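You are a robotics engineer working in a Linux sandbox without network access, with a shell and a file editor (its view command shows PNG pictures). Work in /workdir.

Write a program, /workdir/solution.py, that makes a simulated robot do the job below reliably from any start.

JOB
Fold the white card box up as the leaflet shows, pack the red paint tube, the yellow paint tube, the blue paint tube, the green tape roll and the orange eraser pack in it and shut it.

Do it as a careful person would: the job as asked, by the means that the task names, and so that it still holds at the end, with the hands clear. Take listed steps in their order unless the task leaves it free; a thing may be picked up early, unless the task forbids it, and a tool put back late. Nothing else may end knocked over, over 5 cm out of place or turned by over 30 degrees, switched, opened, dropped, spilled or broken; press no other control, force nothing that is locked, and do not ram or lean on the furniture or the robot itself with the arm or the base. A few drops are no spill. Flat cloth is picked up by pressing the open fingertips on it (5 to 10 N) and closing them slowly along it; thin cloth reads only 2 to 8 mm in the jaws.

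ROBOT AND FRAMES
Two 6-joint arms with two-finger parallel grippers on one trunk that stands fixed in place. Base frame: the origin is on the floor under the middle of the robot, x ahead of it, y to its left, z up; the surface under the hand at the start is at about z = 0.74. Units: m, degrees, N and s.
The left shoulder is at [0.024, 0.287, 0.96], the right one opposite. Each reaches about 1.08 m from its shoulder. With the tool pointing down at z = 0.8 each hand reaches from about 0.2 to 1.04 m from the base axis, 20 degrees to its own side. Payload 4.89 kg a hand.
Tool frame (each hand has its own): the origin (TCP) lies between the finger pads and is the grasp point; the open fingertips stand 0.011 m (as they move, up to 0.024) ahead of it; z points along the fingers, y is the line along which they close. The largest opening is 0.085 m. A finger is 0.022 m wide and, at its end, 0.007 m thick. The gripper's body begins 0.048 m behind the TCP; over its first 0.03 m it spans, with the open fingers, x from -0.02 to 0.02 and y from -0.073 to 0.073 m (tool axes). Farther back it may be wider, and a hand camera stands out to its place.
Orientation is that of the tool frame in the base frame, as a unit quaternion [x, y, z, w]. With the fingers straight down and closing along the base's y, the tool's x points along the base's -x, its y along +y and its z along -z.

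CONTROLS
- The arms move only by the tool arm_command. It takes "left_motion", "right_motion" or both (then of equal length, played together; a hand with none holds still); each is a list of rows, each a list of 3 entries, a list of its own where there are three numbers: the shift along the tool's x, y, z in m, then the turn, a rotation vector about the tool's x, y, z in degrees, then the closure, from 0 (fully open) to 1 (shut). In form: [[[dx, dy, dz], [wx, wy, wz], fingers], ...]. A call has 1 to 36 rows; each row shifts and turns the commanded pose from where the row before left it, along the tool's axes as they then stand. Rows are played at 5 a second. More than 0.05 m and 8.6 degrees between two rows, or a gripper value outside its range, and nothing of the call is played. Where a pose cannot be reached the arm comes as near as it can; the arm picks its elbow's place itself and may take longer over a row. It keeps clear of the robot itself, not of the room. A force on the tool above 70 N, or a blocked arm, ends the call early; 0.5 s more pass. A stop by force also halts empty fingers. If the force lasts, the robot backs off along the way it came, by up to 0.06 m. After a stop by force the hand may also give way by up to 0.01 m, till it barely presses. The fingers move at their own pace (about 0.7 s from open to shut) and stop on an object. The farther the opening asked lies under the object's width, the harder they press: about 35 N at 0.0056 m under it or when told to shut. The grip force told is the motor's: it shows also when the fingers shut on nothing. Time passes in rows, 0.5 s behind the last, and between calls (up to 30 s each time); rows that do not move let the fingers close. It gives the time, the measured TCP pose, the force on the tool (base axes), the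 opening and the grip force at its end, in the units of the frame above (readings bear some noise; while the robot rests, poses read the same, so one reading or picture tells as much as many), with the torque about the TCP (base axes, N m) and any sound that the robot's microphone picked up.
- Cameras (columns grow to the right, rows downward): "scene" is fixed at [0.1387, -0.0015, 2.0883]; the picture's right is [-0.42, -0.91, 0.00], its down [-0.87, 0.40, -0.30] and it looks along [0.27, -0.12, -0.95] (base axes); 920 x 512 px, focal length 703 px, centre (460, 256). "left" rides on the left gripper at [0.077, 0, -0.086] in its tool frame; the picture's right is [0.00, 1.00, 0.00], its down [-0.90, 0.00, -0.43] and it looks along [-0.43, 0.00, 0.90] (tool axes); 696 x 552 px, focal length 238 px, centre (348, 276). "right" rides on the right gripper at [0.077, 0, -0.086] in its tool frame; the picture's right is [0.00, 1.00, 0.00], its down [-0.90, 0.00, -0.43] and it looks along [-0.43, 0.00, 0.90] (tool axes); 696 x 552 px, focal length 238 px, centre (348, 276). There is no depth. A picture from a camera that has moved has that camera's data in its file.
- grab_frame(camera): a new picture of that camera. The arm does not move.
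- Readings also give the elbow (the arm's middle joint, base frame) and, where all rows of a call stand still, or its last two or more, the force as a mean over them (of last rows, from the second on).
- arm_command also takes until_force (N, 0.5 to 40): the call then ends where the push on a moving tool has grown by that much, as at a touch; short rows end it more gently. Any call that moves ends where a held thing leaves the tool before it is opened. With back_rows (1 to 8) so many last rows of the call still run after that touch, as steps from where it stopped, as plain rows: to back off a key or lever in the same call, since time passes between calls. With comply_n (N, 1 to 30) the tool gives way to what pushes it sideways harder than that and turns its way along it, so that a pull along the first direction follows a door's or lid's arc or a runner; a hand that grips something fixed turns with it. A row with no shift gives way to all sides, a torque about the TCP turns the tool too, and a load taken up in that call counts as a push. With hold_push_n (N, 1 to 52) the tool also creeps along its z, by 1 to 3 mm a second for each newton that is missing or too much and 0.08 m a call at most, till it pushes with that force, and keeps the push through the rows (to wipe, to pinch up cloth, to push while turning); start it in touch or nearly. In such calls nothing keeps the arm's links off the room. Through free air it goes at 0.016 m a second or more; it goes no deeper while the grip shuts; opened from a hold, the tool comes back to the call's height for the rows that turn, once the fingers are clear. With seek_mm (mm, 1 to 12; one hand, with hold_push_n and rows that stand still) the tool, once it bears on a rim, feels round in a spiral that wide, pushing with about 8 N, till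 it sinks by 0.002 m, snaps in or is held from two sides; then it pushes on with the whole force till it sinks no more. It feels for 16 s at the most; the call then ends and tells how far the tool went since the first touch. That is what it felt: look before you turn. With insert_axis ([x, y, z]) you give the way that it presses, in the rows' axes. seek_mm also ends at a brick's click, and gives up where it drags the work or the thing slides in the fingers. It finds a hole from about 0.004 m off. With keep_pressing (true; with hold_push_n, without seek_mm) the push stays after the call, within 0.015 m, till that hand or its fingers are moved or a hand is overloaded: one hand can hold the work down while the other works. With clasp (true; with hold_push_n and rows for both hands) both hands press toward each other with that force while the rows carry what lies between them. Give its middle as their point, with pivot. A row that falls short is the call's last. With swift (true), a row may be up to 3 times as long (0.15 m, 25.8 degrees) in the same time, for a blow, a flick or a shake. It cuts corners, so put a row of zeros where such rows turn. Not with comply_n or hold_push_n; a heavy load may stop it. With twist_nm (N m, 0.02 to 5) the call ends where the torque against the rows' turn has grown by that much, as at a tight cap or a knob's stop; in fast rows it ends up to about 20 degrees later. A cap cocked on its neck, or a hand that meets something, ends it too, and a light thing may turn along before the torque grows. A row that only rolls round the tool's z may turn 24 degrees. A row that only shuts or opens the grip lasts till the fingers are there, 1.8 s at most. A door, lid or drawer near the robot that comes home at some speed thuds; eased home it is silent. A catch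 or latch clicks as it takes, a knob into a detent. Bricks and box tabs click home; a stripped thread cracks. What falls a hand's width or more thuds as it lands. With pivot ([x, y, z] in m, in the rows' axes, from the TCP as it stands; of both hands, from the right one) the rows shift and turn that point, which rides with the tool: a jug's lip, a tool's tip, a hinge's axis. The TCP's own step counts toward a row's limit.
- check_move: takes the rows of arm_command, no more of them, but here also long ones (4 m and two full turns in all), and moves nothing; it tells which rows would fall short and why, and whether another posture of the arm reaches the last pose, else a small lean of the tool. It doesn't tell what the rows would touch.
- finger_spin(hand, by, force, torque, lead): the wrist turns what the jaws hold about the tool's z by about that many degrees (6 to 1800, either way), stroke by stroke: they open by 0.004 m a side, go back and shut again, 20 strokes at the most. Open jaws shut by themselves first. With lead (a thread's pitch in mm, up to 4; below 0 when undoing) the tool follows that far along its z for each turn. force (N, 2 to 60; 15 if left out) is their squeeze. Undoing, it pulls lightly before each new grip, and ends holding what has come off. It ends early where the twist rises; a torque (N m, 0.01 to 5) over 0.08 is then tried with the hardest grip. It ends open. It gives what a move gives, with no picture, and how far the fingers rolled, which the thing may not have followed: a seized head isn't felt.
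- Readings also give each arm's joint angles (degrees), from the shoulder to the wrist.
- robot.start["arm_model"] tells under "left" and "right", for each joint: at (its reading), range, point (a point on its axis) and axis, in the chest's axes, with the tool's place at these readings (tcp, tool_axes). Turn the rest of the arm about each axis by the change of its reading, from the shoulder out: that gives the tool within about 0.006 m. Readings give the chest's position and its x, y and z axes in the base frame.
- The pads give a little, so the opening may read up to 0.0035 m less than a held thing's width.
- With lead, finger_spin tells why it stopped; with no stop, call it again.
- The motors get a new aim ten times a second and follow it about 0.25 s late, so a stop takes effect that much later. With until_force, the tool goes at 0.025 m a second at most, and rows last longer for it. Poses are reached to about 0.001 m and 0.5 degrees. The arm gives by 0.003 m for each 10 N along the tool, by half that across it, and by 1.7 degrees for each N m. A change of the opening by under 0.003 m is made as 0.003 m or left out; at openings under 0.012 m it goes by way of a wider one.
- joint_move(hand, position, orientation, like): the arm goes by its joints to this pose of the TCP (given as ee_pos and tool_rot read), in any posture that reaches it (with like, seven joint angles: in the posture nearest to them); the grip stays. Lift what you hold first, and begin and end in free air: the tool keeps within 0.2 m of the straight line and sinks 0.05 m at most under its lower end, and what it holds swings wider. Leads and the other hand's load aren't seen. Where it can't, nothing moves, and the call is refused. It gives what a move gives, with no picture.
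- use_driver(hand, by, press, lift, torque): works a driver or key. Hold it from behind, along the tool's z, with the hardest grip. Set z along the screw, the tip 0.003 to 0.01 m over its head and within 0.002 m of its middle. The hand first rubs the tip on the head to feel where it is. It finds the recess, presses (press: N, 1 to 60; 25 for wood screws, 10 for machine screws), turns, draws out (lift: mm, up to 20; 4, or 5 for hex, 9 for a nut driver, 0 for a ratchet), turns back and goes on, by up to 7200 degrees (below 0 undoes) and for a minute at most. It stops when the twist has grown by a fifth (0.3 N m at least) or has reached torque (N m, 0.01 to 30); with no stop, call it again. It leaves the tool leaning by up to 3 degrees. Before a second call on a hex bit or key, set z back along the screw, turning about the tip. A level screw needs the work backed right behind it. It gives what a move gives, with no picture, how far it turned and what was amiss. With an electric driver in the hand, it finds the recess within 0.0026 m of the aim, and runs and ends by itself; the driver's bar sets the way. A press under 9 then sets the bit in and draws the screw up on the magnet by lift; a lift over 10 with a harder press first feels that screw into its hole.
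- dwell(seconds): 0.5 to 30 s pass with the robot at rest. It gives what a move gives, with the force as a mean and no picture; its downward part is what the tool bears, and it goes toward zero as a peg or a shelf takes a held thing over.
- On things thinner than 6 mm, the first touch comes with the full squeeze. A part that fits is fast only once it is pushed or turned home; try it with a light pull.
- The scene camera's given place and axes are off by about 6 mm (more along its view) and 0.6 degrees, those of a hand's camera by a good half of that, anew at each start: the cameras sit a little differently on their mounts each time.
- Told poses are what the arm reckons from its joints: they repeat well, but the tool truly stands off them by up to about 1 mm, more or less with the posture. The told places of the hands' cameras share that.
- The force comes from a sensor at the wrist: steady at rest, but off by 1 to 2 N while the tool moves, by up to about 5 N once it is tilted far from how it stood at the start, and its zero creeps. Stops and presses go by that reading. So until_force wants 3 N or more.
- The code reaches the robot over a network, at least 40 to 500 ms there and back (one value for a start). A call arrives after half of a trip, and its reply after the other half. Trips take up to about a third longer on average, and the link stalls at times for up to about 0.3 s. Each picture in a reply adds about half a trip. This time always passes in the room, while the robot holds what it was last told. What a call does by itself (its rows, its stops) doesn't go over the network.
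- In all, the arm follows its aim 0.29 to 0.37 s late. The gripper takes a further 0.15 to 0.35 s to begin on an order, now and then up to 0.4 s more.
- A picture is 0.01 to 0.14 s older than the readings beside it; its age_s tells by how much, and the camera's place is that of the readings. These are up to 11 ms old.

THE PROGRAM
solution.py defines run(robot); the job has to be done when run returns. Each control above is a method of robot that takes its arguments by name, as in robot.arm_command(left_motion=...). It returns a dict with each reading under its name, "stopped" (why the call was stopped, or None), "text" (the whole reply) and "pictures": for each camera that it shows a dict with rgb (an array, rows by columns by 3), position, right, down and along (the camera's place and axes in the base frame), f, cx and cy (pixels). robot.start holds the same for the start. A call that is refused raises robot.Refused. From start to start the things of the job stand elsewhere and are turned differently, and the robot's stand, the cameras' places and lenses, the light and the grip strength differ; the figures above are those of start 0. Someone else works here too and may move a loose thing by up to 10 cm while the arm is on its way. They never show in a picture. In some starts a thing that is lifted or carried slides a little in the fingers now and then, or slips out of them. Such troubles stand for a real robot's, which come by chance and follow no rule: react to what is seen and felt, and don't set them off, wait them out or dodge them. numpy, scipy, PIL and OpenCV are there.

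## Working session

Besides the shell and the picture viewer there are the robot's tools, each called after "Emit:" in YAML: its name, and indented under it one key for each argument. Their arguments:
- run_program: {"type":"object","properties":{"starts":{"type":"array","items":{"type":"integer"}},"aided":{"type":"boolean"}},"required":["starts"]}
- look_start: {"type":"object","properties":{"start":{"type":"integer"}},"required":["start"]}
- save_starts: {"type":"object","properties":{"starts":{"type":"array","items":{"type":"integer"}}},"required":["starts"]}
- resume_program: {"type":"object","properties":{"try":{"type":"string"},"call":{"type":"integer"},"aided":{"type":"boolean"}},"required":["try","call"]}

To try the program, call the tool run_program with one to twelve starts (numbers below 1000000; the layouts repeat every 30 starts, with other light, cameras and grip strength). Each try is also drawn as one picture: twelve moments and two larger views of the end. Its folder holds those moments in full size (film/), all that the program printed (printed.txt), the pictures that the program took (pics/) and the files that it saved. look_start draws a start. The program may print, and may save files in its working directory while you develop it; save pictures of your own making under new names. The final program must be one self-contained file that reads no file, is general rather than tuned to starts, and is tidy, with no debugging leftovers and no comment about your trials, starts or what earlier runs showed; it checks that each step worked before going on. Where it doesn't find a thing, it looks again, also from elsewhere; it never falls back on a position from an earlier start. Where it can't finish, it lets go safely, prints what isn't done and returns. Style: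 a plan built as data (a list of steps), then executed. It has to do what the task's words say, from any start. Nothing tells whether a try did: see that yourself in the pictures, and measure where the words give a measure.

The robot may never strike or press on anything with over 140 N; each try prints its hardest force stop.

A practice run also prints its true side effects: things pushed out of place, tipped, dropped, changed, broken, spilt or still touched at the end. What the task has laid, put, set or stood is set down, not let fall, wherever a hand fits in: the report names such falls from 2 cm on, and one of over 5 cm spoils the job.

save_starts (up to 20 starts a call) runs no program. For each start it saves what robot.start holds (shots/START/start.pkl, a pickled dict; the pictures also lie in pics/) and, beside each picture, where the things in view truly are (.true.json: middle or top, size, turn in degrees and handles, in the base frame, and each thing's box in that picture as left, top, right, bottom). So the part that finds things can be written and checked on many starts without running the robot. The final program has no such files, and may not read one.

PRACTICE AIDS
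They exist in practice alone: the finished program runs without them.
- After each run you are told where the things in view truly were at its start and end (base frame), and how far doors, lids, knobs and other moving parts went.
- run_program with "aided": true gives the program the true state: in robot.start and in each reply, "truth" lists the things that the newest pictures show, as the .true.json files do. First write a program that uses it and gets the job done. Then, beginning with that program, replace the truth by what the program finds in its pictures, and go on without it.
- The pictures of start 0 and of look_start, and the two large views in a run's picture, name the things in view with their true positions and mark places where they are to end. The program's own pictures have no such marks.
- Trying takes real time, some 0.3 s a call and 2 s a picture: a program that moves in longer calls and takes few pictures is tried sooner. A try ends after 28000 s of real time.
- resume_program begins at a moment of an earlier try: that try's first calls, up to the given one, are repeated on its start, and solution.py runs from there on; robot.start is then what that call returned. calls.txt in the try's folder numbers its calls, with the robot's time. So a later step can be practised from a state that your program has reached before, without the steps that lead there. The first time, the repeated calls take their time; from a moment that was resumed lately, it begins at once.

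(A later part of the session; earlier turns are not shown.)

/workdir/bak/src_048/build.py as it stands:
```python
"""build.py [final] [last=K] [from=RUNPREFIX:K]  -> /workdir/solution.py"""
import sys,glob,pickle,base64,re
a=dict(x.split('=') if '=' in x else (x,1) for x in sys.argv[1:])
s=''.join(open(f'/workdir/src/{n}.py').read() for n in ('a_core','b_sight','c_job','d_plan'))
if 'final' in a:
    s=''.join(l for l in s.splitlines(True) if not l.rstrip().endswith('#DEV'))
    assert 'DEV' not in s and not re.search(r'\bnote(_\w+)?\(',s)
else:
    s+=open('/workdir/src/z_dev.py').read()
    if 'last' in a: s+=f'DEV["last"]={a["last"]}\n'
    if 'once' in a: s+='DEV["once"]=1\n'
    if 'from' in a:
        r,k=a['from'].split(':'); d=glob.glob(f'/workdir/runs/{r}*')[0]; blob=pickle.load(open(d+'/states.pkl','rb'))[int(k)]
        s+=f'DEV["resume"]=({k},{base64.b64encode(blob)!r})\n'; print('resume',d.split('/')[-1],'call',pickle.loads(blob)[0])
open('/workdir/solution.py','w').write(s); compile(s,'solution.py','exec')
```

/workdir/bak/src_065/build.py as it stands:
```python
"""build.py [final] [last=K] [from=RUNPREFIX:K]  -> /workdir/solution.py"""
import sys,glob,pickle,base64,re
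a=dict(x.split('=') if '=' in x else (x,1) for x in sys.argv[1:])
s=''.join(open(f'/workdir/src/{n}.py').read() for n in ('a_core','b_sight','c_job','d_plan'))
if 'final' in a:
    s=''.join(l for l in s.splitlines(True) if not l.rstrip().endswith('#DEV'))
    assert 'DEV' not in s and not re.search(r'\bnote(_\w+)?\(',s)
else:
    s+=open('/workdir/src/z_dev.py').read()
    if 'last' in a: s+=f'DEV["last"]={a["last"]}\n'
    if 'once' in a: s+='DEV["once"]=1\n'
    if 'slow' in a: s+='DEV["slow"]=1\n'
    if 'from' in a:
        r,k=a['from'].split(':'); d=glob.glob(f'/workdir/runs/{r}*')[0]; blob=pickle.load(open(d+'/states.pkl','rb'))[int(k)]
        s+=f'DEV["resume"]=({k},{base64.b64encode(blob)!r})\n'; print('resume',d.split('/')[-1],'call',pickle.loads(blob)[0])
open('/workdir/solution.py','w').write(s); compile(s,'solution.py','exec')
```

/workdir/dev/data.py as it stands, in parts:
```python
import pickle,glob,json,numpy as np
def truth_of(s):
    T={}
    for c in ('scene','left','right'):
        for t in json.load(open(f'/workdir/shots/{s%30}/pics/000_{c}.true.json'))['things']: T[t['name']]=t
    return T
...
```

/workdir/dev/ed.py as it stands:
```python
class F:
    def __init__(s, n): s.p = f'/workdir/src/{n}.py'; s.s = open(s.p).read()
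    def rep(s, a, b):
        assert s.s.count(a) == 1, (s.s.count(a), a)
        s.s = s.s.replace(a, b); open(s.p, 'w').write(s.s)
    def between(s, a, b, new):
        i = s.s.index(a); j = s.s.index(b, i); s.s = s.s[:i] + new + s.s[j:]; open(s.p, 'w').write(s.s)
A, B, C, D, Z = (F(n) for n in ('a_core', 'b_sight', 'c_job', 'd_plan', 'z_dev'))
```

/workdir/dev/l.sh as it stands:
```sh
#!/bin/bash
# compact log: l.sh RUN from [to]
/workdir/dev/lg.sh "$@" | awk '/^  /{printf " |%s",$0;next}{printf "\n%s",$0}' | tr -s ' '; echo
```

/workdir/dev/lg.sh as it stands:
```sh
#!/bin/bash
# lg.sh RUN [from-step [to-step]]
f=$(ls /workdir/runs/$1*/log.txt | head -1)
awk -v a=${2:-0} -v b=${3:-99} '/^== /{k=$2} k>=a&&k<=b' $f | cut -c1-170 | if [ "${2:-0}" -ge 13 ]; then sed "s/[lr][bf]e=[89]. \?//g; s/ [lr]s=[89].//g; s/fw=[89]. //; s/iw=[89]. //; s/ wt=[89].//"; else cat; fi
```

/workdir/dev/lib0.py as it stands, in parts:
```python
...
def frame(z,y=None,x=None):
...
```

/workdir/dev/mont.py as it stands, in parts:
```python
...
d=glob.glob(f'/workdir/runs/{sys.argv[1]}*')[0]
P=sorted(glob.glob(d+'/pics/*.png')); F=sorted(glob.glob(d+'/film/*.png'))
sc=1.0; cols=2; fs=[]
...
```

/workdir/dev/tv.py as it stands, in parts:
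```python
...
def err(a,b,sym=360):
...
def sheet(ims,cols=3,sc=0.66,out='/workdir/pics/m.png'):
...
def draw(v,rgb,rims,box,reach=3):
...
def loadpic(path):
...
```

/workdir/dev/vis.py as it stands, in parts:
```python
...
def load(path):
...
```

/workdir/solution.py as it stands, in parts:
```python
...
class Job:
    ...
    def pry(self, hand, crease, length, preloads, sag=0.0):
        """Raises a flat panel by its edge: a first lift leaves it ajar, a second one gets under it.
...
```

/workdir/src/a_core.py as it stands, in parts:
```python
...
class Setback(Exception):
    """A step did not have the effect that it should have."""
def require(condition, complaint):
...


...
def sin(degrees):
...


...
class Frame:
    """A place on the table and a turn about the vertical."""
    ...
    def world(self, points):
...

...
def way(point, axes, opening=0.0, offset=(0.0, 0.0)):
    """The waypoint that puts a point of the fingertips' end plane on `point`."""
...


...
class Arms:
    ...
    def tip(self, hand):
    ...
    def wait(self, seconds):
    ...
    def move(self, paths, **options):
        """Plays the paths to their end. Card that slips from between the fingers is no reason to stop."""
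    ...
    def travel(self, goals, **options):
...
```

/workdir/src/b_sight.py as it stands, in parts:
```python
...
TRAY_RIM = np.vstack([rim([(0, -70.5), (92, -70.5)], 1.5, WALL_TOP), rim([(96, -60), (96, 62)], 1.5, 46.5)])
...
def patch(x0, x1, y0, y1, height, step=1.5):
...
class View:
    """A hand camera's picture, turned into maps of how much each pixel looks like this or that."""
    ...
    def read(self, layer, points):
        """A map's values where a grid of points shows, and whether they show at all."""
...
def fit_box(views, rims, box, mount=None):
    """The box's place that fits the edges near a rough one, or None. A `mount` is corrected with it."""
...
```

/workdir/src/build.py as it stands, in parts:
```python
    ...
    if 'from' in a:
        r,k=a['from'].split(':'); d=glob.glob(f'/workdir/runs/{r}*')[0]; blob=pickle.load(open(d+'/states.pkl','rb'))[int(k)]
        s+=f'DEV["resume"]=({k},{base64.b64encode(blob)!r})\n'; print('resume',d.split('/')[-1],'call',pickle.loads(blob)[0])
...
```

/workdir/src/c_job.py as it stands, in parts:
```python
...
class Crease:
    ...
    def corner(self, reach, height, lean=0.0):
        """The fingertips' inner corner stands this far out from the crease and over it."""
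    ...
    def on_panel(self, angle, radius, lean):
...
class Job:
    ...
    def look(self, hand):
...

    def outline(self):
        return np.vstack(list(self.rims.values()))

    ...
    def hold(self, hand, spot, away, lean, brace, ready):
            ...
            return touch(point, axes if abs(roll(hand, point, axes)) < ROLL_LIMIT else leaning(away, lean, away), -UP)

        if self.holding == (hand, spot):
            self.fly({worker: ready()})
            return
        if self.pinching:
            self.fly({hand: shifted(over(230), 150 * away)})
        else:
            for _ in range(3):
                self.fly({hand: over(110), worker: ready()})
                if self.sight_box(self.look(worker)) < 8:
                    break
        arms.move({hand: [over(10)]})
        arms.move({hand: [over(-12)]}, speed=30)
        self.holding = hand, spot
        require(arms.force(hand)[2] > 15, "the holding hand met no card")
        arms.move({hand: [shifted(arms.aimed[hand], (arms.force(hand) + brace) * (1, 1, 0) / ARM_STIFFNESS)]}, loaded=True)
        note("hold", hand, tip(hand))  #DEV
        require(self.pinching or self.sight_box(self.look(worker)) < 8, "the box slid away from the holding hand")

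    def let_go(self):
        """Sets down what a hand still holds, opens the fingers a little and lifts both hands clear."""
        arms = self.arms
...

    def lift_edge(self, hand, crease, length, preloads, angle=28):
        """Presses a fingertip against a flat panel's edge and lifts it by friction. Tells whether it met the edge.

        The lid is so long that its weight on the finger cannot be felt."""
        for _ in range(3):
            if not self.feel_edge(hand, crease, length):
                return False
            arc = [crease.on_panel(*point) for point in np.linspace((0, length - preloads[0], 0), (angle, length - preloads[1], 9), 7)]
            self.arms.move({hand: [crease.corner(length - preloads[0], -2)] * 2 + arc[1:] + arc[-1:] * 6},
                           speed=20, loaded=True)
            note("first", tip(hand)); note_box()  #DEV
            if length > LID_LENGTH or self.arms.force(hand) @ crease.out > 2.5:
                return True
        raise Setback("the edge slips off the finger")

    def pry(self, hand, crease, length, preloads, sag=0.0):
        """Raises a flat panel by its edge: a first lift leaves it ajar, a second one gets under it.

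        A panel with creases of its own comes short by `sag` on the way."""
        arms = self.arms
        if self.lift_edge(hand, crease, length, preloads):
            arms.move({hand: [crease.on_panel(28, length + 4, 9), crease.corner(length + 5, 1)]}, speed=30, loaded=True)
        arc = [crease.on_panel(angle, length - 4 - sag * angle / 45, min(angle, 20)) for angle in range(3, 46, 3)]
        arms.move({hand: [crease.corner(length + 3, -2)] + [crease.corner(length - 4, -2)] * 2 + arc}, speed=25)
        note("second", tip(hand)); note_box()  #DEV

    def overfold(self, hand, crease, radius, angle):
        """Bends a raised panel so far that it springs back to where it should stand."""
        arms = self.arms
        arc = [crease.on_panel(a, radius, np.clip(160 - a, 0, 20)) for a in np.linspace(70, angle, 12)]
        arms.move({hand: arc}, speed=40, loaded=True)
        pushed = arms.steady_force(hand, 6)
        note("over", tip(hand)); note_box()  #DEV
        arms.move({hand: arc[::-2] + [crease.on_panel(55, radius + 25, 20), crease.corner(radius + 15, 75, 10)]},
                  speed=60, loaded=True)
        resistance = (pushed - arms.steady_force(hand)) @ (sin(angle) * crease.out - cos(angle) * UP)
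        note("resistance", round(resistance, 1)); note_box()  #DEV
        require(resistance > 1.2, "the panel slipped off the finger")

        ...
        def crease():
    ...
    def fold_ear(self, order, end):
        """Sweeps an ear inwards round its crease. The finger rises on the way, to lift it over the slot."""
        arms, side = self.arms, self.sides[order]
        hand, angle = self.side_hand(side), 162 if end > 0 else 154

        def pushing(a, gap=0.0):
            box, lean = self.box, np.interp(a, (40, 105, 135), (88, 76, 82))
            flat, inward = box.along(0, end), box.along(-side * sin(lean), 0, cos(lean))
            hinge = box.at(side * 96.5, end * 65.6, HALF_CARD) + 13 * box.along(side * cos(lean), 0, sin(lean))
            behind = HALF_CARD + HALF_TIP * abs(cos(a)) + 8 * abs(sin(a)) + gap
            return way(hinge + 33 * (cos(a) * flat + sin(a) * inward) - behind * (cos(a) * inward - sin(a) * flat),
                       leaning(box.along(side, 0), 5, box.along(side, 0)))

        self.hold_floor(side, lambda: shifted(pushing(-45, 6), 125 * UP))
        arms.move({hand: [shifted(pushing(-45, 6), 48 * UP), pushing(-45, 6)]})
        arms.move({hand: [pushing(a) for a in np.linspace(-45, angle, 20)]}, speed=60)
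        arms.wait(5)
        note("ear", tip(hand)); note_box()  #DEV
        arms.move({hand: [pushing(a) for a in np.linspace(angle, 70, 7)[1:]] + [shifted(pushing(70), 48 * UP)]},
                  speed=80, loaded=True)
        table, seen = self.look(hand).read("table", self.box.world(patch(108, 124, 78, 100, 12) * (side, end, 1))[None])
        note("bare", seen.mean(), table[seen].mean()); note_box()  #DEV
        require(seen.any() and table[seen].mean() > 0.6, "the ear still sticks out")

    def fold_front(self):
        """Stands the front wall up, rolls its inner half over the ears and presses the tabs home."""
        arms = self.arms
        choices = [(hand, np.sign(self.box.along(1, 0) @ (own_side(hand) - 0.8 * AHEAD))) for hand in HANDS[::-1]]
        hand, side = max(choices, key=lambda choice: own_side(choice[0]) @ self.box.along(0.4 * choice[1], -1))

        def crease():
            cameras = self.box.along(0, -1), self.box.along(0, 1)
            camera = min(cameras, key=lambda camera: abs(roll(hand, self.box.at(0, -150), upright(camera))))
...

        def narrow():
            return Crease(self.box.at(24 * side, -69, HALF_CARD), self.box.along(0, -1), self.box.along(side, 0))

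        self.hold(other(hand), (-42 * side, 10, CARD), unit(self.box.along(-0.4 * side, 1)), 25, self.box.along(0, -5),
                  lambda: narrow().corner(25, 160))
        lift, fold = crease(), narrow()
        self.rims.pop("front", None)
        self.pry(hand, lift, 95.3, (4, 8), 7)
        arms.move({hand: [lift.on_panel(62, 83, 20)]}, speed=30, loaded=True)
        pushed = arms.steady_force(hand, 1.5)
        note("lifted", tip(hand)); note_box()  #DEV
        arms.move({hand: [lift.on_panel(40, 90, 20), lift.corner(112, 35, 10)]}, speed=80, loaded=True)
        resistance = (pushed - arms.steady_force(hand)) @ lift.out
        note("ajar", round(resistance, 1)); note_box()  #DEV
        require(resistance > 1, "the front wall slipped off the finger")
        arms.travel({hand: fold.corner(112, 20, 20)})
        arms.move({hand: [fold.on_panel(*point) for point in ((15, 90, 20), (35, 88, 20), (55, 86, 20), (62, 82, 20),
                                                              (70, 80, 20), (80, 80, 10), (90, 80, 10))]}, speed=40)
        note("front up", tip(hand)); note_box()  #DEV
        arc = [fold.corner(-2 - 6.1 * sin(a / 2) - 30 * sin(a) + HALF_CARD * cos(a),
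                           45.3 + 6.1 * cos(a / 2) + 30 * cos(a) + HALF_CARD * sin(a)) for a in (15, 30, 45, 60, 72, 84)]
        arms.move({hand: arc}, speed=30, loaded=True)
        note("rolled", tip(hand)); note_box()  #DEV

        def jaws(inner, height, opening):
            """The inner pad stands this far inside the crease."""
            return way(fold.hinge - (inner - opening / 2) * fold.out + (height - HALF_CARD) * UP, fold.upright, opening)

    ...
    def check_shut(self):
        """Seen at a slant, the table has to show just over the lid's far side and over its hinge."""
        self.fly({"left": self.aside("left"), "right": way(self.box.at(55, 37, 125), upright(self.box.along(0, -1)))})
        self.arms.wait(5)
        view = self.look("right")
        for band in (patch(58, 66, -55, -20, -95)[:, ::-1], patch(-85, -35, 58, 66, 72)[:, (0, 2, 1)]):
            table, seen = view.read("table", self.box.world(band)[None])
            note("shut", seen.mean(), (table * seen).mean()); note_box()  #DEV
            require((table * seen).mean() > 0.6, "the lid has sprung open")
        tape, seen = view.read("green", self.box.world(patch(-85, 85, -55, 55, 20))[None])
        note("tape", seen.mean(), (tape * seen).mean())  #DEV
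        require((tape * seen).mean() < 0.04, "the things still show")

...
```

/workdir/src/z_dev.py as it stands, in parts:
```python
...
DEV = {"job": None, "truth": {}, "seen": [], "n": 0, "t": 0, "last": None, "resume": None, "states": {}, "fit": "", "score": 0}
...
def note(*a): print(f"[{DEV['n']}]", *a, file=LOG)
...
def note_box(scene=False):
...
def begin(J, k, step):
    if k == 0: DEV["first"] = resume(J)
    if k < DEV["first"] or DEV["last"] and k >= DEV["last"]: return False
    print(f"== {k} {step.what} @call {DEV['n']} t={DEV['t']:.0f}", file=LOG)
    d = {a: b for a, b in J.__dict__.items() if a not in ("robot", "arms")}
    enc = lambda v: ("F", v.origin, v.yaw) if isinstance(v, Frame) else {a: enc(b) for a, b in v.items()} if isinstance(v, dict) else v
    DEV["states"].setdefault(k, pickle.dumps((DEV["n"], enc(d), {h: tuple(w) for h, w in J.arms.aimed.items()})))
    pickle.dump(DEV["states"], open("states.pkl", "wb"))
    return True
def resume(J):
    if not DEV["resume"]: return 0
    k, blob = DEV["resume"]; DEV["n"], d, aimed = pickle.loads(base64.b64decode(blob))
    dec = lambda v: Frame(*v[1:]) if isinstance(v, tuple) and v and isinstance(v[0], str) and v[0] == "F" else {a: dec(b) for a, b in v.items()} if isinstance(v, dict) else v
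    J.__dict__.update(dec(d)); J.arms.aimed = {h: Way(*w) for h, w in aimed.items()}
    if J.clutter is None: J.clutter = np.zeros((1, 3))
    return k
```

Emit:
resume_program:
  try: "065_start24"
  call: 168
  aided: true

```text
start 24: the program crashed; ended at 441 s after 26 calls; force stops 0; side effects: kit box is still touched; kit box lid is still touched; kit box flap is still touched; picture: runs/066_start24/film.png
truly, at the start (base frame, m): white card box middle [0.639, 0.029, 0.741], turned -12.0 degrees; red paint tube middle [0.453, 0.307, 0.75], turned 36.0 degrees; white card box inside top [0.64, 0.03, 0.743], turned -12.0 degrees; yellow paint tube middle [0.503, 0.427, 0.75], turned -25.0 degrees; blue paint tube middle [0.61, 0.401, 0.75], turned -136.0 degrees; green tape roll middle [0.453, -0.136, 0.749], turned -76.0 degrees; orange eraser pack middle [0.556, -0.201, 0.749], turned 110.0 degrees; brass post bar middle [0.692, 0.512, 0.778], turned -90.0 degrees; leather washer middle [0.635, 0.512, 0.758], turned 90.0 degrees; leather washer middle [0.585, 0.512, 0.758], turned 90.0 degrees; white card box inner wall middle [0.61, -0.111, 0.741], turned to 0.0 degrees (shut 90.0, open 0.0); white card box wall top middle [0.615, -0.086, 0.741], turned to -0.0 degrees (shut 90.0, open 0.0); white card box lid flap middle [0.693, 0.283, 0.741], turned to 0.0 degrees (shut 90.0, open 0.0); fittings board middle [0.595, 0.512, 0.749], turned -90.0 degrees; white card box front wall middle [0.62, -0.061, 0.741], turned to -0.0 degrees (shut 90.0, open 0.0); brass thumb nut middle [0.535, 0.512, 0.754], turned 90.0 degrees
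truly, at the end (base frame, m): white card box middle [0.485, 0.057, 0.741], turned -90.0 degrees; red paint tube middle [0.453, 0.307, 0.75], turned 36.0 degrees; white card box inside top [0.487, 0.057, 0.743], turned -90.0 degrees; yellow paint tube middle [0.503, 0.427, 0.75], turned -25.0 degrees; blue paint tube middle [0.61, 0.401, 0.75], turned -136.0 degrees; green tape roll middle [0.463, -0.182, 0.749], turned -77.0 degrees; white card box lid flap middle [0.574, 0.057, 0.928], turned to 0.2 degrees (shut 90.0, open 0.0); white card box right front ear middle [0.419, -0.012, 0.764], turned to 89.6 degrees (shut 90.0, open 0.0); white card box right side middle [0.485, -0.04, 0.764], turned to 89.1 degrees (shut 90.0, open 0.0); white card box inner wall middle [0.423, 0.056, 0.765], turned to 97.6 degrees (shut 90.0, open 0.0); white card box front wall middle [0.416, 0.056, 0.764], turned to 89.4 degrees (shut 90.0, open 0.0); white card box wall top middle [0.419, 0.056, 0.787], turned to 81.4 degrees (shut 90.0, open 0.0); white card box lid middle [0.574, 0.057, 0.846], turned to 26.5 degrees (shut 90.0, open 0.0); white card box right back ear middle [0.55, -0.014, 0.764], turned to 91.4 degrees (shut 90.0, open 0.0); white card box back wall middle [0.564, 0.057, 0.762], turned to 63.4 degrees (shut 90.0, open 0.0); white card box right lid wing middle [0.575, -0.052, 0.849], turned to 0.1 degrees (shut 90.0, open 0.0)
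truly, parts that move: white card box inner wall turns from 90 (shut) to 0 (open) degrees: 0 at the start, -1 to 108.6 on the way, 97.6 at the end; white card box wall top turns from 90 (shut) to 0 (open) degrees: -0 at the start, -0 to 98.3 on the way, 81.4 at the end; white card box lid flap turns from 90 (shut) to 0 (open) degrees: 0 at the start, -2.6 to 3.4 on the way, 0.2 at the end; white card box front wall turns from 90 (shut) to 0 (open) degrees: -0 at the start, -0 to 92.4 on the way, 89.4 at the end; white card box left lid wing turns from 90 (shut) to 0 (open) degrees: 0 at the start, 0 to 0 on the way, 0 at the end; white card box left back ear turns from 90 (shut) to 0 (open) degrees: 0 at the start, -39.8 to 161.1 on the way, 94.4 at the end; white card box lid turns from 90 (shut) to 0 (open) degrees: -0 at the start, -0 to 30.3 on the way, 26.5 at the end; white card box left front ear turns from 90 (shut) to 0 (open) degrees: -0 at the start, -39.9 to 154 on the way, 89.6 at the end
Traceback (most recent call last):
  File "solution.py", line 1466, in run
    if not begin(job, number, step): continue  #DEV
           ~~~~~^^^^^^^^^^^^^^^^^^^
  File "solution.py", line 1519, in begin
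    DEV["states"].setdefault(k, pickle.dumps((DEV["n"], enc(d), {h: tuple(w) for h, w in J.arms.aimed.items()})))
                                ~~~~~~~~~~~~^^^^^^^^^^^^^^^^^^^^^^^^^^^^^^^^^^^^^^^^^^^^^^^^^^^^^^^^^^^^^^^^^^^^
_pickle.PicklingError: Can't pickle <class '<run_path>.Pinch'>: import of module '<run_path>' failed
```

```bash
cd /workdir; for d in $(ls -d runs/0[4-6]* | tail -60); do [ -f $d/log.txt ] && dev/l.sh $(basename $d) 11 12 2>/dev/null | grep -E "\] (first|second)" | head -3| sed -E 's/(lbe|lfe|ls|rbe|rfe|rs)=[0-9]+ ?//g' | sed "s/^/$(basename $d) /" | cut -c1-150; done | tail -50
```

```text
043_start8 [93] first l tip(-24.1 -154.3 41.9) e(-0.1 1.0 -0.0) F(-0.3 -0.5 -0.3) w0.0 | true (-0.6 1.1 -0.5) 
043_start8 [95] second l tip(-23.5 -135.8 65.9) e(0.4 0.2 -0.1) F(0.4 -0.8 -0.3) w0.0 | true (-0.6 1.1 -0.5) 
044_start8 [95] first l tip(-0.7 -161.3 40.6) e(-0.7 -1.4 -0.4) F(-0.7 -6.4 0.6) w0.0 | true (0.4 1.5 -0.4) fw=14 iw=12 wt=13
044_start8 [97] second l tip(-0.2 -125.6 75.7) e(-0.2 -0.2 -0.3) F(0.3 -0.4 -0.7) w0.0 | true (0.4 1.5 -0.4) 
045_start8 [95] first l tip(-0.0 -158.8 41.3) e(-0.2 0.6 0.3) F(0.1 -0.5 -0.3) w0.0 | true (0.3 2.5 -0.4) iw=-1 
046_start8 [96] first l tip(-0.5 -158.3 38.6) e(-0.5 -1.3 -0.3) F(-0.4 -6.8 2.5) w0.0 | true (0.6 -0.7 -1.4) fw=6 iw=15 wt=30
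060_start13 [177] first l tip(-0.1 -160.1 39.5) e(-0.2 -2.4 0.1) F(-0.7 -8.1 2.5) w0.0 | true (0.2 0.3 -0.4) fw=8 iw=14 wt=24
060_start16 [150] first l tip(-0.8 -160.1 39.6) e(-0.8 -2.4 0.2) F(-1.9 -9.1 3.1) w0.0 | true (1.0 0.1 -0.9) fw=7 iw=15 wt=25
060_start21 [192] first r tip(0.1 -159.8 39.9) e(0.1 -3.6 0.5) F(-1.3 -8.5 1.9) w0.0 | true (-0.2 1.1 -0.5) fw=9 iw=14 wt=21
060_start8 [167] first r tip(0.3 -158.4 40.6) e(0.4 -2.1 1.2) F(2.2 -9.1 2.4) w0.0 | true (-0.9 1.6 0.7) fw=9 iw=14 wt=23
061_start0 [175] first l tip(0.6 -160.6 40.9) e(0.7 -3.2 1.6) F(1.2 -7.9 2.1) w0.0 | true (-1.0 0.2 -0.1) fw=11 iw=14 wt=19
061_start0 [177] second l tip(0.2 -140.4 55.8) e(0.2 -0.9 -0.4) F(1.2 -1.8 0.1) w0.0 | true (-1.0 0.2 -0.1) fw=32 iw=11 wt=18
061_start10 [170] first r tip(0.7 -158.7 40.0) e(0.5 -2.1 0.6) F(2.4 -8.7 3.0) w0.0 | true (-0.7 0.9 0.6) fw=7 iw=15 wt=28
061_start10 [172] second r tip(-0.8 -139.2 56.2) e(-0.8 -0.3 -0.0) F(1.1 -2.9 -1.2) w0.0 | true (-0.7 0.9 0.6) fw=30 iw=10 wt=24
061_start16 [131] first l tip(-0.8 -159.7 40.3) e(-0.8 -1.9 0.9) F(-0.7 -8.6 3.3) w0.0 | true (0.5 0.0 -0.3) fw=8 iw=14 wt=25
061_start16 [133] second l tip(-0.6 -140.4 56.7) e(-0.5 -0.4 0.5) F(1.4 -3.3 -0.1) w0.0 | true (0.5 0.0 -0.3) fw=30 iw=11 wt=23
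061_start16 [168] second l tip(-0.1 -140.1 55.5) e(-0.1 -0.1 -0.8) F(0.8 0.0 -0.7) w0.0 | true (0.1 -0.7 -0.4) fw=49 iw=46 wt=56
061_start21 [240] first r tip(0.4 -159.6 39.8) e(0.3 -3.5 0.4) F(-1.7 -8.7 2.3) w0.0 | true (0.1 2.1 -0.2) fw=9 iw=14 wt=22
061_start21 [242] second r tip(0.0 -138.4 56.1) e(-0.0 -0.2 -0.1) F(-0.7 -3.2 -0.2) w0.0 | true (1.1 1.8 -0.2) fw=32 iw=10 wt=20
062_start16 [131] first l tip(-0.9 -159.6 39.6) e(-0.9 -2.0 0.2) F(-0.9 -9.1 3.3) w0.0 | true (0.4 1.1 -0.3) fw=8 iw=14 wt=24
062_start16 [133] second l tip(-0.3 -139.8 56.0) e(-0.3 -0.1 -0.3) F(1.0 -3.5 0.0) w0.0 | true (0.4 1.1 -0.3) fw=29 iw=11 wt=23
065_start0 [175] first l tip(0.6 -160.8 40.7) e(0.6 -2.8 1.3) F(1.1 -7.9 2.9) w0.0 | true (-1.3 -0.3 0.7) fw=9 iw=14 wt=22
065_start0 [177] second l tip(0.4 -140.8 54.8) e(0.4 -0.6 -1.4) F(1.8 -1.2 -0.7) w0.0 | true (-1.3 -0.3 0.7) fw=32 iw=10 wt=20
065_start10 [170] first r tip(0.3 -159.0 39.0) e(0.3 -2.3 -0.4) F(2.9 -9.3 2.9) w0.0 | true (-0.8 2.0 0.2) fw=8 iw=15 wt=24
065_start10 [172] second r tip(-0.4 -140.0 56.0) e(-0.3 -1.3 -0.3) F(0.5 -3.0 -1.0) w0.0 | true (-0.8 2.0 0.2) fw=30 iw=10 wt=22
065_start16 [131] first l tip(-0.6 -160.6 39.9) e(-0.7 -2.5 0.5) F(-0.8 -8.8 2.9) w0.0 | true (0.1 -0.1 -0.4) fw=8 iw=14 wt=24
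065_start16 [133] second l tip(-0.8 -140.5 55.7) e(-0.8 0.1 -0.5) F(1.8 -3.4 -0.4) w0.0 | true (0.1 -0.1 -0.4) fw=29 iw=11 wt=23
065_start2 [141] first l tip(-0.6 -159.8 40.0) e(-0.7 -2.4 0.6) F(-2.0 -8.2 2.4) w0.0 | true (0.8 -0.3 -0.3) fw=8 iw=14 wt=24
065_start2 [143] second l tip(-0.5 -140.3 55.4) e(-0.6 -0.7 -0.8) F(-0.4 -2.0 -0.4) w0.0 | true (0.8 -0.3 -0.3) fw=30 iw=11 wt=22
065_start24 [131] first r tip(0.0 -159.4 39.8) e(-0.1 -1.6 0.4) F(-0.6 -6.6 1.4) w0.0 | true (0.9 0.4 0.1) fw=8 iw=14 wt=24
065_start24 [133] second r tip(0.7 -139.9 56.1) e(0.8 0.0 -0.2) F(0.0 -3.0 -0.3) w0.0 | true (0.9 0.4 0.1) fw=31 iw=10 wt=22
065_start29 [175] first r tip(-0.2 -160.5 42.2) e(-0.3 -3.3 2.8) F(-1.8 -9.1 2.3) w0.0 | true (0.6 0.6 0.6) fw=13 iw=14 wt=16
065_start29 [177] second r tip(0.2 -139.2 56.4) e(0.2 0.1 0.2) F(0.1 -1.6 -0.1) w0.0 | true (0.6 0.6 -0.4) iw=-1 wt=6
```

```bash
cd /workdir/dev; python3 - <<'E'
from ed import *
Z.rep('enc = lambda v: ("F", v.origin, v.yaw) if isinstance(v, Frame) else','enc = lambda v: ("F", v.origin, v.yaw) if isinstance(v, Frame) else tuple(v) if isinstance(v, Pinch) else')
Z.rep("    if J.clutter is None:","    if J.pinch: J.pinch = Pinch(*J.pinch)\n    if J.clutter is None:")
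C.between('    def pry(self','    def overfold(self','''    def pry(self, hand, crease, length, preloads, ajar=28, sag=0.0):
        """Raises a flat panel by its edge: a first lift leaves it ajar, a second one gets under it.

        A panel with creases of its own comes short by `sag` on the way."""
        arms = self.arms
        if self.lift_edge(hand, crease, length, preloads, ajar):
            arms.move({hand: [crease.on_panel(ajar, length + 4, 9), crease.corner(length + 5, 1)]}, speed=30, loaded=True)
        arc = [crease.on_panel(angle, length - 4 - sag * sin(2 * angle), min(angle, 20)) for angle in range(3, 46, 3)]
        arms.move({hand: [crease.corner(length + 3, -2)] + [crease.corner(length - 4, -2)] * 2 + arc}, speed=25)
        note("second", tip(hand)); note_box()  #DEV

''')
C.rep("def lift_edge(self, hand, crease, length, preloads, angle=28):","def lift_edge(self, hand, crease, length, preloads, angle):")
C.between('''        self.pry(hand, lift, 95.3, (4, 8), 7)''','''        arc = [fold.corner(-2 - 6.1''','''        for _ in range(3):
            self.pry(hand, lift, 95.3, (4, 9), 32, 8)
            arms.move({hand: [lift.on_panel(62, 83, 20)]}, speed=30, loaded=True)
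            arms.wait(1.5)
            arms.move({hand: [lift.on_panel(40, 90, 20), lift.corner(112, 35, 10)]}, speed=80, loaded=True)
            arms.travel({hand: fold.corner(112, 20, 20)})
            arms.move({hand: [fold.on_panel(*point) for point in ((15, 90, 20), (35, 88, 20), (55, 86, 20), (62, 82, 20),
                                                                  (70, 80, 20), (80, 80, 10), (90, 80, 10))]}, speed=40)
            note("front up", tip(hand)); note_box()  #DEV
            if self.bare(self.look(hand), patch(-70, 70, -150, -115, 0)):
                break
        else:
            raise Setback("the front wall slips off the finger")
''')
C.rep('''    def outline(self):''','''    def bare(self, view, points):
        """Whether the table shows at or behind these points of the box's frame."""
        table, seen = view.read("table", self.box.world(points)[None])
        note("bare", seen.mean(), table[seen].mean()); note_box()  #DEV
        return seen.mean() > 0.2 and table[seen].mean() > 0.6

    def outline(self):''')
C.between('''        table, seen = self.look(hand).read("table", self.box.world(patch(108''','''    def fold_front''','''        require(self.bare(self.look(hand), patch(108, 124, 78, 100, 12) * (side, end, 1)), "the ear still sticks out")

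''')
C.between('''            table, seen = view.read("table", self.box.world(band)[None])''','''        tape, seen''','''            require(self.bare(view, band), "the lid has sprung open")
''')
E
cd ..; grep -h "\] bare" runs/06[015]*/log.txt | awk '{printf "%.2f/%.2f ",$3,$4}'; echo; grep -h "\] shut " runs/06*/log.txt | awk '{printf "%.2f/%.2f ",$3,$4}'; echo;  python3 src/build.py last=18 from=065_start24:14
```

```text
1.00/1.00 1.00/1.00 1.00/1.00 1.00/1.00 1.00/1.00 1.00/0.33 1.00/1.00 1.00/1.00 1.00/1.00 1.00/1.00 1.00/0.27 1.00/1.00 1.00/1.00 1.00/1.00 1.00/1.00 1.00/1.00 1.00/1.00 1.00/1.00 1.00/1.00 1.00/1.00 1.00/1.00 1.00/0.21 1.00/1.00 1.00/1.00 1.00/1.00 1.00/1.00 1.00/1.00 1.00/1.00 1.00/1.00 1.00/1.00 1.00/1.00 1.00/1.00 1.00/1.00 1.00/1.00 1.00/1.00 1.00/1.00 1.00/1.00 1.00/1.00 1.00/1.00 1.00/1.00 1.00/1.00 1.00/1.00 1.00/1.00 1.00/1.00 1.00/1.00 1.00/1.00 1.00/1.00 1.00/1.00 1.00/1.00 1.00/1.00 1.00/1.00 1.00/1.00 1.00/1.00 1.00/1.00 1.00/1.00 1.00/1.00 1.00/1.00 1.00/1.00 1.00/1.00 1.00/1.00 1.00/1.00 1.00/1.00 1.00/1.00 
1.00/1.00 1.00/0.01 1.00/1.00 1.00/0.70 1.00/1.00 1.00/1.00 1.00/1.00 1.00/1.00 1.00/1.00 1.00/1.00 1.00/1.00 1.00/1.00 1.00/1.00 1.00/1.00 1.00/1.00 1.00/1.00 1.00/1.00 1.00/1.00 1.00/1.00 1.00/1.00 1.00/1.00 1.00/1.00 1.00/1.00 1.00/1.00 1.00/1.00 1.00/1.00 1.00/1.00 1.00/1.00 1.00/1.00 1.00/1.00 1.00/1.00 1.00/1.00 
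resume 065_start24 call 168
```

Emit:
resume_program:
  try: "065_start24"
  call: 168
  aided: true

```text
start 24: the program ran to its end; ended at 567 s after 74 calls; force stops 0; side effects: none; picture: runs/067_start24/film.png
truly, at the start (base frame, m): white card box middle [0.639, 0.029, 0.741], turned -12.0 degrees; red paint tube middle [0.453, 0.307, 0.75], turned 36.0 degrees; white card box inside top [0.64, 0.03, 0.743], turned -12.0 degrees; yellow paint tube middle [0.503, 0.427, 0.75], turned -25.0 degrees; blue paint tube middle [0.61, 0.401, 0.75], turned -136.0 degrees; green tape roll middle [0.453, -0.136, 0.749], turned -76.0 degrees; orange eraser pack middle [0.556, -0.201, 0.749], turned 110.0 degrees; brass post bar middle [0.692, 0.512, 0.778], turned -90.0 degrees; leather washer middle [0.635, 0.512, 0.758], turned 90.0 degrees; leather washer middle [0.585, 0.512, 0.758], turned 90.0 degrees; white card box inner wall middle [0.61, -0.111, 0.741], turned to 0.0 degrees (shut 90.0, open 0.0); white card box wall top middle [0.615, -0.086, 0.741], turned to -0.0 degrees (shut 90.0, open 0.0); white card box lid flap middle [0.693, 0.283, 0.741], turned to 0.0 degrees (shut 90.0, open 0.0); fittings board middle [0.595, 0.512, 0.749], turned -90.0 degrees; white card box front wall middle [0.62, -0.061, 0.741], turned to -0.0 degrees (shut 90.0, open 0.0); brass thumb nut middle [0.535, 0.512, 0.754], turned 90.0 degrees
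truly, at the end (base frame, m): white card box middle [0.486, 0.057, 0.741], turned -89.0 degrees; red paint tube middle [0.453, 0.307, 0.75], turned 36.0 degrees; white card box inside top [0.487, 0.057, 0.743], turned -89.0 degrees; yellow paint tube middle [0.503, 0.427, 0.75], turned -25.0 degrees; blue paint tube middle [0.61, 0.401, 0.75], turned -136.0 degrees; green tape roll middle [0.463, -0.182, 0.749], turned -77.0 degrees; orange eraser pack middle [0.556, -0.201, 0.749], turned 110.0 degrees; white card box lid flap middle [0.638, 0.059, 0.902], turned to 58.2 degrees (shut 90.0, open 0.0); white card box left lid wing middle [0.602, 0.149, 0.841], turned to 96.6 degrees (shut 90.0, open 0.0); white card box lid middle [0.616, 0.059, 0.831], turned to 14.6 degrees (shut 90.0, open 0.0); white card box right lid wing middle [0.604, -0.031, 0.841], turned to 96.9 degrees (shut 90.0, open 0.0); white card box wall top middle [0.42, 0.057, 0.787], turned to 81.4 degrees (shut 90.0, open 0.0); white card box inner wall middle [0.423, 0.057, 0.765], turned to 97.6 degrees (shut 90.0, open 0.0); white card box front wall middle [0.416, 0.056, 0.764], turned to 89.4 degrees (shut 90.0, open 0.0); white card box back wall middle [0.57, 0.058, 0.758], turned to 46.7 degrees (shut 90.0, open 0.0); white card box left back ear middle [0.549, 0.13, 0.764], turned to 94.2 degrees (shut 90.0, open 0.0)
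truly, parts that move: white card box inner wall turns from 90 (shut) to 0 (open) degrees: 0 at the start, 0 to 97.6 on the way, 97.6 at the end; white card box wall top turns from 90 (shut) to 0 (open) degrees: -0 at the start, -0 to 81.4 on the way, 81.4 at the end; white card box lid flap turns from 90 (shut) to 0 (open) degrees: 0 at the start, -2.6 to 100.3 on the way, 58.2 at the end; white card box front wall turns from 90 (shut) to 0 (open) degrees: -0 at the start, -0 to 89.4 on the way, 89.4 at the end; white card box left side turns from 90 (shut) to 0 (open) degrees: 89.3 at the start, 89.3 to 89.3 on the way, 89.3 at the end; white card box right side turns from 90 (shut) to 0 (open) degrees: 89.1 at the start, 89.1 to 89.1 on the way, 89.1 at the end; white card box left back ear turns from 90 (shut) to 0 (open) degrees: 94.4 at the start, 94.2 to 94.4 on the way, 94.2 at the end; white card box right back ear turns from 90 (shut) to 0 (open) degrees: 91.4 at the start, 91.3 to 91.4 on the way, 91.3 at the end
```

```bash
cd /workdir; d=$(ls runs | tail -1); dev/l.sh $d 14 | sed -E 's/(lbe|lfe|ls|rbe|rfe|rs|fw|iw|wt)=-?[0-9]+ ?//g' | cut -c1-230
```

```text
== 14 stand the back wall and the lid up @call 168 t=373
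[171] sight n84/110 eig23 bare0.00 bloat0.05 rms0.15 | true (0.1 0.4 -0.4) 
[174] hold left l tip(57.2 -18.3 8.1) e(0.6 0.6 10.6) F(1.8 -3.3 29.8) w0.0
[176] sight n79/110 eig22 bare0.00 bloat0.17 rms0.18 | true (-0.1 0.0 -0.4) 
[180] feel 3.5 r tip(52.4 289.4 0.2) e(0.4 3.6 0.7) F(-0.1 11.8 -0.6) w0.0
[180] hinge [ 52. 113.9 1.5]
[181] first r tip(52.4 267.8 81.2) e(0.4 3.3 2.6) F(-0.0 9.0 3.1) w0.0 | true (-0.1 0.0 -0.4) bw=2 l=27 lf=4
[185] back | true (-0.1 0.0 -0.4) bw=24 lf=1
[188] astride r tip(16.9 90.1 153.9) e(-0.1 0.1 1.6) F(0.0 0.6 -1.1) w20.1 | true (-0.1 0.0 -0.4) bw=60 l=27 lf=1
[189] taken r tip(16.9 89.8 153.0) e(-0.0 -0.4 0.8) F(-0.4 1.4 1.8) w3.3 16.2 | true (-0.1 0.0 -0.4) bw=61 l=29
[190] !! stopped in row 7 (right hand): the force on the tool changed by as much as was asked; the commanded pose now lies on the row's line, as far along as t 
[190] restore left
[191] pulled r tip(16.9 89.1 154.4) e(0.3 -1.3 -1.5) F(0.6 0.2 -4.4) w3.3 l tip(56.6 -18.3 8.1) e(0.1 0.9 10.5) F(-0.9 -2.6 33.1) w0.0 | true (-0.1 0.0 -0.4) bw=65 l=24 lf=1
[193] r tip(17.3 36.2 153.8) e(0.3 -0.2 -1.5) F(-2.1 4.1 -4.7) w3.6 | true (-0.1 0.0 -0.4) bw=91 l=16 lf=-3
== 15 fold the lid's left wing @call 194 t=442
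[196] taken r tip(-47.7 89.9 151.3) e(0.3 -0.1 -0.8) F(1.8 -1.0 -0.7) w3.3 16.3 | true (-0.1 0.0 -0.4) bw=66 l=23 lf=2
[201] over l tip(-67.0 72.2 126.3) e(-0.5 -0.7 0.3) F(-2.7 -3.1 1.9) w0.0 r tip(-46.9 92.1 151.7) e(1.2 2.0 -0.5) F(2.1 2.3 0.0) w2.6 | true (1.0 4.0 0.6) bw=65 llw=164 l=25 lf=1
[203] resistance [-2.9 -2.7 0.4] | true (-0.0 4.0 0.6) bw=66 llw=97 l=24
== 16 fold the lid's right wing @call 203 t=471
[211] sight n71/80 eig15 bare0.00 bloat1.02 rms0.20 | true (-0.1 -0.2 0.2) bw=43 l=13
[214] hold right r tip(-9.3 -17.3 8.5) e(-0.5 -0.0 11.0) F(-2.2 -3.5 26.9) w0.0
[216] sight n54/80 eig9 bare0.00 bloat0.97 rms0.20 | true (0.1 -0.3 0.2) bw=43 l=13
[219] astride l tip(-17.4 89.9 152.6) e(-0.4 -0.3 0.3) F(-0.9 -0.2 2.1) w20.1 | true (0.1 -0.3 0.2) bw=67 llw=97 l=19
[220] taken l tip(-17.1 90.1 151.7) e(-0.1 0.2 -0.5) F(-0.3 -1.7 1.7) w3.3 16.5 | true (0.1 -0.3 0.2) bw=66 llw=97 l=22 lf=2
[221] !! stopped in row 5 (left hand): the force on the tool changed by as much as was asked; the commanded pose now lies on the row's line, as far along as th 
[221] restore right
[222] pulled l tip(-16.9 90.1 152.1) e(-0.3 0.2 -0.3) F(-1.7 -1.2 -0.2) w3.3 r tip(-8.9 -16.6 8.5) e(-0.3 0.8 11.0) F(0.8 -2.0 28.4) w0.0 | true (0.1 0.7 0.2) bw=67 llw=97 l=21 lf=2
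[224] taken l tip(47.6 89.5 152.0) e(-0.4 -0.5 -0.1) F(-3.6 -1.2 1.6) w3.3 16.0 | true (0.1 0.7 0.2) bw=67 l=22 lf=2
[229] over r tip(67.2 71.9 125.7) e(0.8 -1.0 -0.4) F(1.9 -1.5 -1.1) w0.0 l tip(47.0 91.2 152.0) e(-0.9 1.2 -0.1) F(-3.0 1.7 2.2) w2.6 | true (-0.9 3.7 0.2) bw=66 llw=97 l=24 lf=1 rlw=164
[231] resistance [ 2.9 -2.2 -0.6] | true (1.1 3.7 0.2) bw=66 llw=97 l=23 rlw=97
== 17 fold the lid's flap @call 231 t=534
[236] hold right r tip(-9.2 -18.7 8.5) e(-0.4 0.8 11.0) F(-1.5 -2.0 26.5) w0.0
[238] taken l tip(-17.1 89.9 179.5) e(-0.1 -0.2 0.3) F(-0.0 -0.4 1.5) w2.6 16.9 | true (1.1 3.7 0.2) bw=70 l=19 lf=1
[240] twist l tip(-17.6 150.5 151.2) e(-0.6 0.4 1.2) F(0.2 -2.0 4.4) w2.6 | true (1.1 3.7 0.2) bw=46 llw=97 l=18 lf=100
[241] released | true (1.1 3.7 0.2) bw=47 lf=58
```

```bash
cd /workdir; cat dev/tv.py; ls runs/065_start24/pics | head -8; ls runs/065_start24/pics | wc -l; cat runs/065_start24/pics/$(ls runs/065_start24/pics | grep json | tail -1) | head -c 600; echo; grep -n "sight\|FAILED\|^==" runs/065_start24/log.txt | sed -n '/== 14/,$p' | cut -c1-100 | head -50; head -c 600 runs/065_start24/calls.txt
```

```text
import sys,time; sys.path.insert(0,'/workdir/dev')
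from data import *
DEV={}
exec(open('/workdir/src/a_core.py').read()+open('/workdir/src/b_sight.py').read())
np.set_printoptions(precision=1,suppress=True,linewidth=170)
def tf(t): return Frame([t['centre'][0]*1000,t['centre'][1]*1000,740],t['yaw'])
def err(a,b,sym=360):
    if a is None: return None
    return np.r_[b.local(a.origin)[:2], wrap((a.yaw-b.yaw)*360/sym)*sym/360 if sym else 0]
def mk(v,mount=None,tint=None): return View(v['pic'],v['width'],table_tint(v['pic']['rgb']) if tint is None else tint,np.zeros(6) if mount is None else mount)
def sheet(ims,cols=3,sc=0.66,out='/workdir/pics/m.png'):
    from PIL import Image
    ims=[np.dstack([np.clip(i*255,0,255).astype(np.uint8)]*3) if i.ndim==2 else i for i in ims]
    ims=[cv2.resize(i,None,fx=sc,fy=sc,interpolation=cv2.INTER_AREA if sc<1 else cv2.INTER_CUBIC) for i in ims]
    while len(ims)%cols: ims.append(np.zeros_like(ims[0]))
    Image.fromarray(np.vstack([np.hstack(ims[i:i+cols]) for i in range(0,len(ims),cols)])).save(out)
def draw(v,rgb,rims,box,reach=3):
    im=(rgb*(0.5+0.5*v.seen[...,None])).astype(np.uint8).copy()
    for p in v.pixels(box.world(rim_points(v,rims,box)[0])): cv2.circle(im,tuple(np.int32(np.clip(p,-99,999)+.5)),1,(255,0,0),-1)
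    for p in find_edges(v,rims,box,reach)[2]: cv2.circle(im,tuple(np.int32(p+.5)),0,(0,0,255),-1)
    return im
def loadpic(path):
    from PIL import Image
    c=json.load(open(path[:-4]+'.json')); c['rgb']=np.array(Image.open(path).convert('RGB')); return c
000_left.json
000_left.png
000_right.json
000_right.png
000_scene.json
000_scene.png
003_left.json
003_left.png
210
{"position": [0.4577, 0.0529, 1.0748], "right": [-0.6133, 0.7899, -0.003], "down": [0.7122, 0.5547, 0.4304], "along": [0.3415, 0.2617, -0.9027], "f": 237.9, "cx": 348.0, "cy": 276.0, "age_s": 0.045}
140:== 14 stand the back wall and the lid up @call 168 t=373
141:[171] sight n85/110 eig23 bare0.00 bloat-0.04 rms0.22
144:[176] sight n79/110 eig22 bare0.00 bloat0.15 rms0.22
156:[189] FAILED the lid is not between the fingers
157:[194] sight n48/80 eig9 bare0.00 bloat-2.88 rms0.04
160:[199] sight n53/80 eig12 bare0.00 bloat0.45 rms0.22
178:== 15 fold the lid's left wing @call 214 t=482
183:[221] FAILED the lid gave way instead of the wing
184:[229] sight n59/80 eig12 bare0.00 bloat-2.67 rms0.10
186:[233] sight n58/80 eig12 bare0.00 bloat-2.80 rms0.04
189:[238] sight n36/80 eig5 bare0.00 bloat-2.83 rms0.25
205:== 16 fold the lid's right wing @call 253 t=571
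212:[264] FAILED the lid gave way instead of the wing
213:[272] sight n72/80 eig15 bare0.00 bloat1.20 rms0.17
215:[276] sight n72/80 eig15 bare0.00 bloat1.03 rms0.12
218:[281] sight n48/80 eig6 bare0.00 bloat1.01 rms0.12
234:== 17 fold the lid's flap @call 296 t=670
242:== 18 pack the red paint tube @call 307 t=702
254:[328] sight n0/0 eig0 bare0.00 bloat-0.00 rms0.00
255:[328] FAILED the box is not where it was
266:[352] sight n80/80 eig15 bare0.00 bloat1.64 rms0.19
273:== 19 pack the yellow paint tube @call 358 t=790
284:[376] FAILED the yellow paint tube slipped out
296:[399] sight n80/80 eig15 bare0.00 bloat1.67 rms0.19
304:== 20 pack the blue paint tube @call 405 t=869
316:[427] sight n71/73 eig13 bare0.00 bloat1.87 rms0.17
323:== 21 pack the green tape roll @call 433 t=918
335:[455] sight n62/62 eig6 bare0.00 bloat1.74 rms0.27
342:== 22 pack the orange eraser pack @call 461 t=968
353:[479] FAILED the orange eraser pack slipped out
365:[502] sight n59/60 eig6 bare0.00 bloat2.01 rms0.17
373:== 23 check that all five things are in the box @call 508 t=1051
374:[512] sight n80/80 eig15 bare0.00 bloat1.90 rms0.19
386:== 24 shut the lid @call 537 t=1097
387:[540] sight n80/80 eig15 bare0.00 bloat1.93 rms0.17
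389:[543] sight n60/61 eig13 bare0.00 bloat1.16 rms0.30
392:[548] sight n56/61 eig10 bare0.00 bloat0.86 rms0.14
412:[566] FAILED the things still show
413:[571] sight n56/80 eig12 bare0.00 bloat-0.48 rms0.29
415:[574] sight n15/68 eig1 bare0.14 bloat0.72 rms1.70
416:[574] FAILED the box is not where it was
417:[579] sight n57/80 eig12 bare0.00 bloat-0.58 rms0.36
419:[582] sight n17/63 eig4 bare0.09 bloat0.00 rms2.01
421:[586] sight n34/80 eig2 bare0.10 bloat0.00 rms0.16
422:[586] FAILED the box is not where it was
423:[591] sight n30/73 eig2 bare0.15 bloat-0.00 rms0.20
424:[591] FAILED the box is not where it was
1 3.4 s arm_command
2 4.6 s dwell
3 4.9 s grab_frame
4 6.4 s dwell
5 6.7 s grab_frame
6 10.6 s arm_command
7 11.8 s dwell
8 12.1 s grab_frame
9 15.8 s arm_command
10 17.0 s dwell
11 17.3 s grab_frame
12 21.0 s arm_command
13 22.2 s dwell
14 22.5 s grab_frame
15 27.0 s arm_command
16 28.3 s dwell
17 28.5 s grab_frame
18 31.8 s arm_command
19 33.0 s dwell
20 33.3 s grab_frame
21 36.6 s arm_command
22 37.8 s dwell
23 38.1 s grab_frame
24 42.9 s arm_command
25 44.1 s dwell
26 44.3 s grab_frame
27 45.8 s dwell
28 46.0 s grab_frame
29 52.8 s arm_command
30 54.0 s arm_command
31 55.3 s dwell
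32 55.5 
```

```bash
cd /workdir/dev; cat > sightset.py <<'E'
from tv import *
import pickle,re,glob,os
def sights(run,kmin=14):
    d='/workdir/runs/'+run
    grabs=[int(l.split()[0]) for l in open(d+'/calls.txt') if 'grab_frame' in l]
    pics=sorted(glob.glob(d+'/pics/*.png'))[3:]
    st=pickle.load(open(d+'/states.pkl','rb')); k=0; out=[]
    lines=open(d+'/log.txt').read().split('\n')
    for i,l in enumerate(lines):
        if l.startswith('== '): k=int(l.split()[1])
        m=re.match(r'\[(\d+)\] sight (.*)',l)
        if m and k>=kmin and int(m[1]) in grabs:
            p=pics[grabs.index(int(m[1]))]; hand=p.split('_')[-1][:-4]
            s=pickle.loads(st[min(k+1,max(st))])[1]
            out.append(dict(run=run,call=int(m[1]),k=k,path=p,hand=hand,box=Frame(*s['box'][1:]),tint=s['tints'][hand],mount=s['mounts'][hand],log=m[2],true=lines[i+1].split(')')[0].strip(),
               opening=(21.7 if k in (18,19,20) else 43 if k==21 else 31 if k==22 else 0)))
    return out
def view(s): return View(loadpic(s['path']),s['opening'],s['tint'],s['mount'])
E
cat > /tmp/x.py <<'E'
from sightset import *
S=[s for r in ('065_start24','065_start0','065_start10','065_start16','065_start2') for s in sights(r,15) if not (s['k']==24 and r=='065_start24' and s['call']>560)]
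print(len(S))
sel=[s for s in S if s['run']=='065_start24' and s['call'] in (229,238,272,328,352,455)]
ims=[]
for s in sel:
    v=view(s); b=fit_box([v],TRAY_RIM,s['box']); print(s['call'],DEV['fit'],err(b,s['box']))
    ims.append(draw(v,loadpic(s['path'])['rgb'],TRAY_RIM,b or s['box']))
sheet(ims,3,0.75)
E
PYTHONPATH=/workdir/dev python3 /tmp/x.py
```

```text
Traceback (most recent call last):
  File "/tmp/x.py", line 1, in <module>
    from sightset import *
  File "/workdir/dev/sightset.py", line 1, in <module>
    from tv import *
  File "/workdir/dev/tv.py", line 4, in <module>
    exec(open('/workdir/src/a_core.py').read()+open('/workdir/src/b_sight.py').read())
    ~~~~^^^^^^^^^^^^^^^^^^^^^^^^^^^^^^^^^^^^^^^^^^^^^^^^^^^^^^^^^^^^^^^^^^^^^^^^^^^^^^
  File "<string>", line 8, in <module>
ModuleNotFoundError: No module named 'cv2'
```

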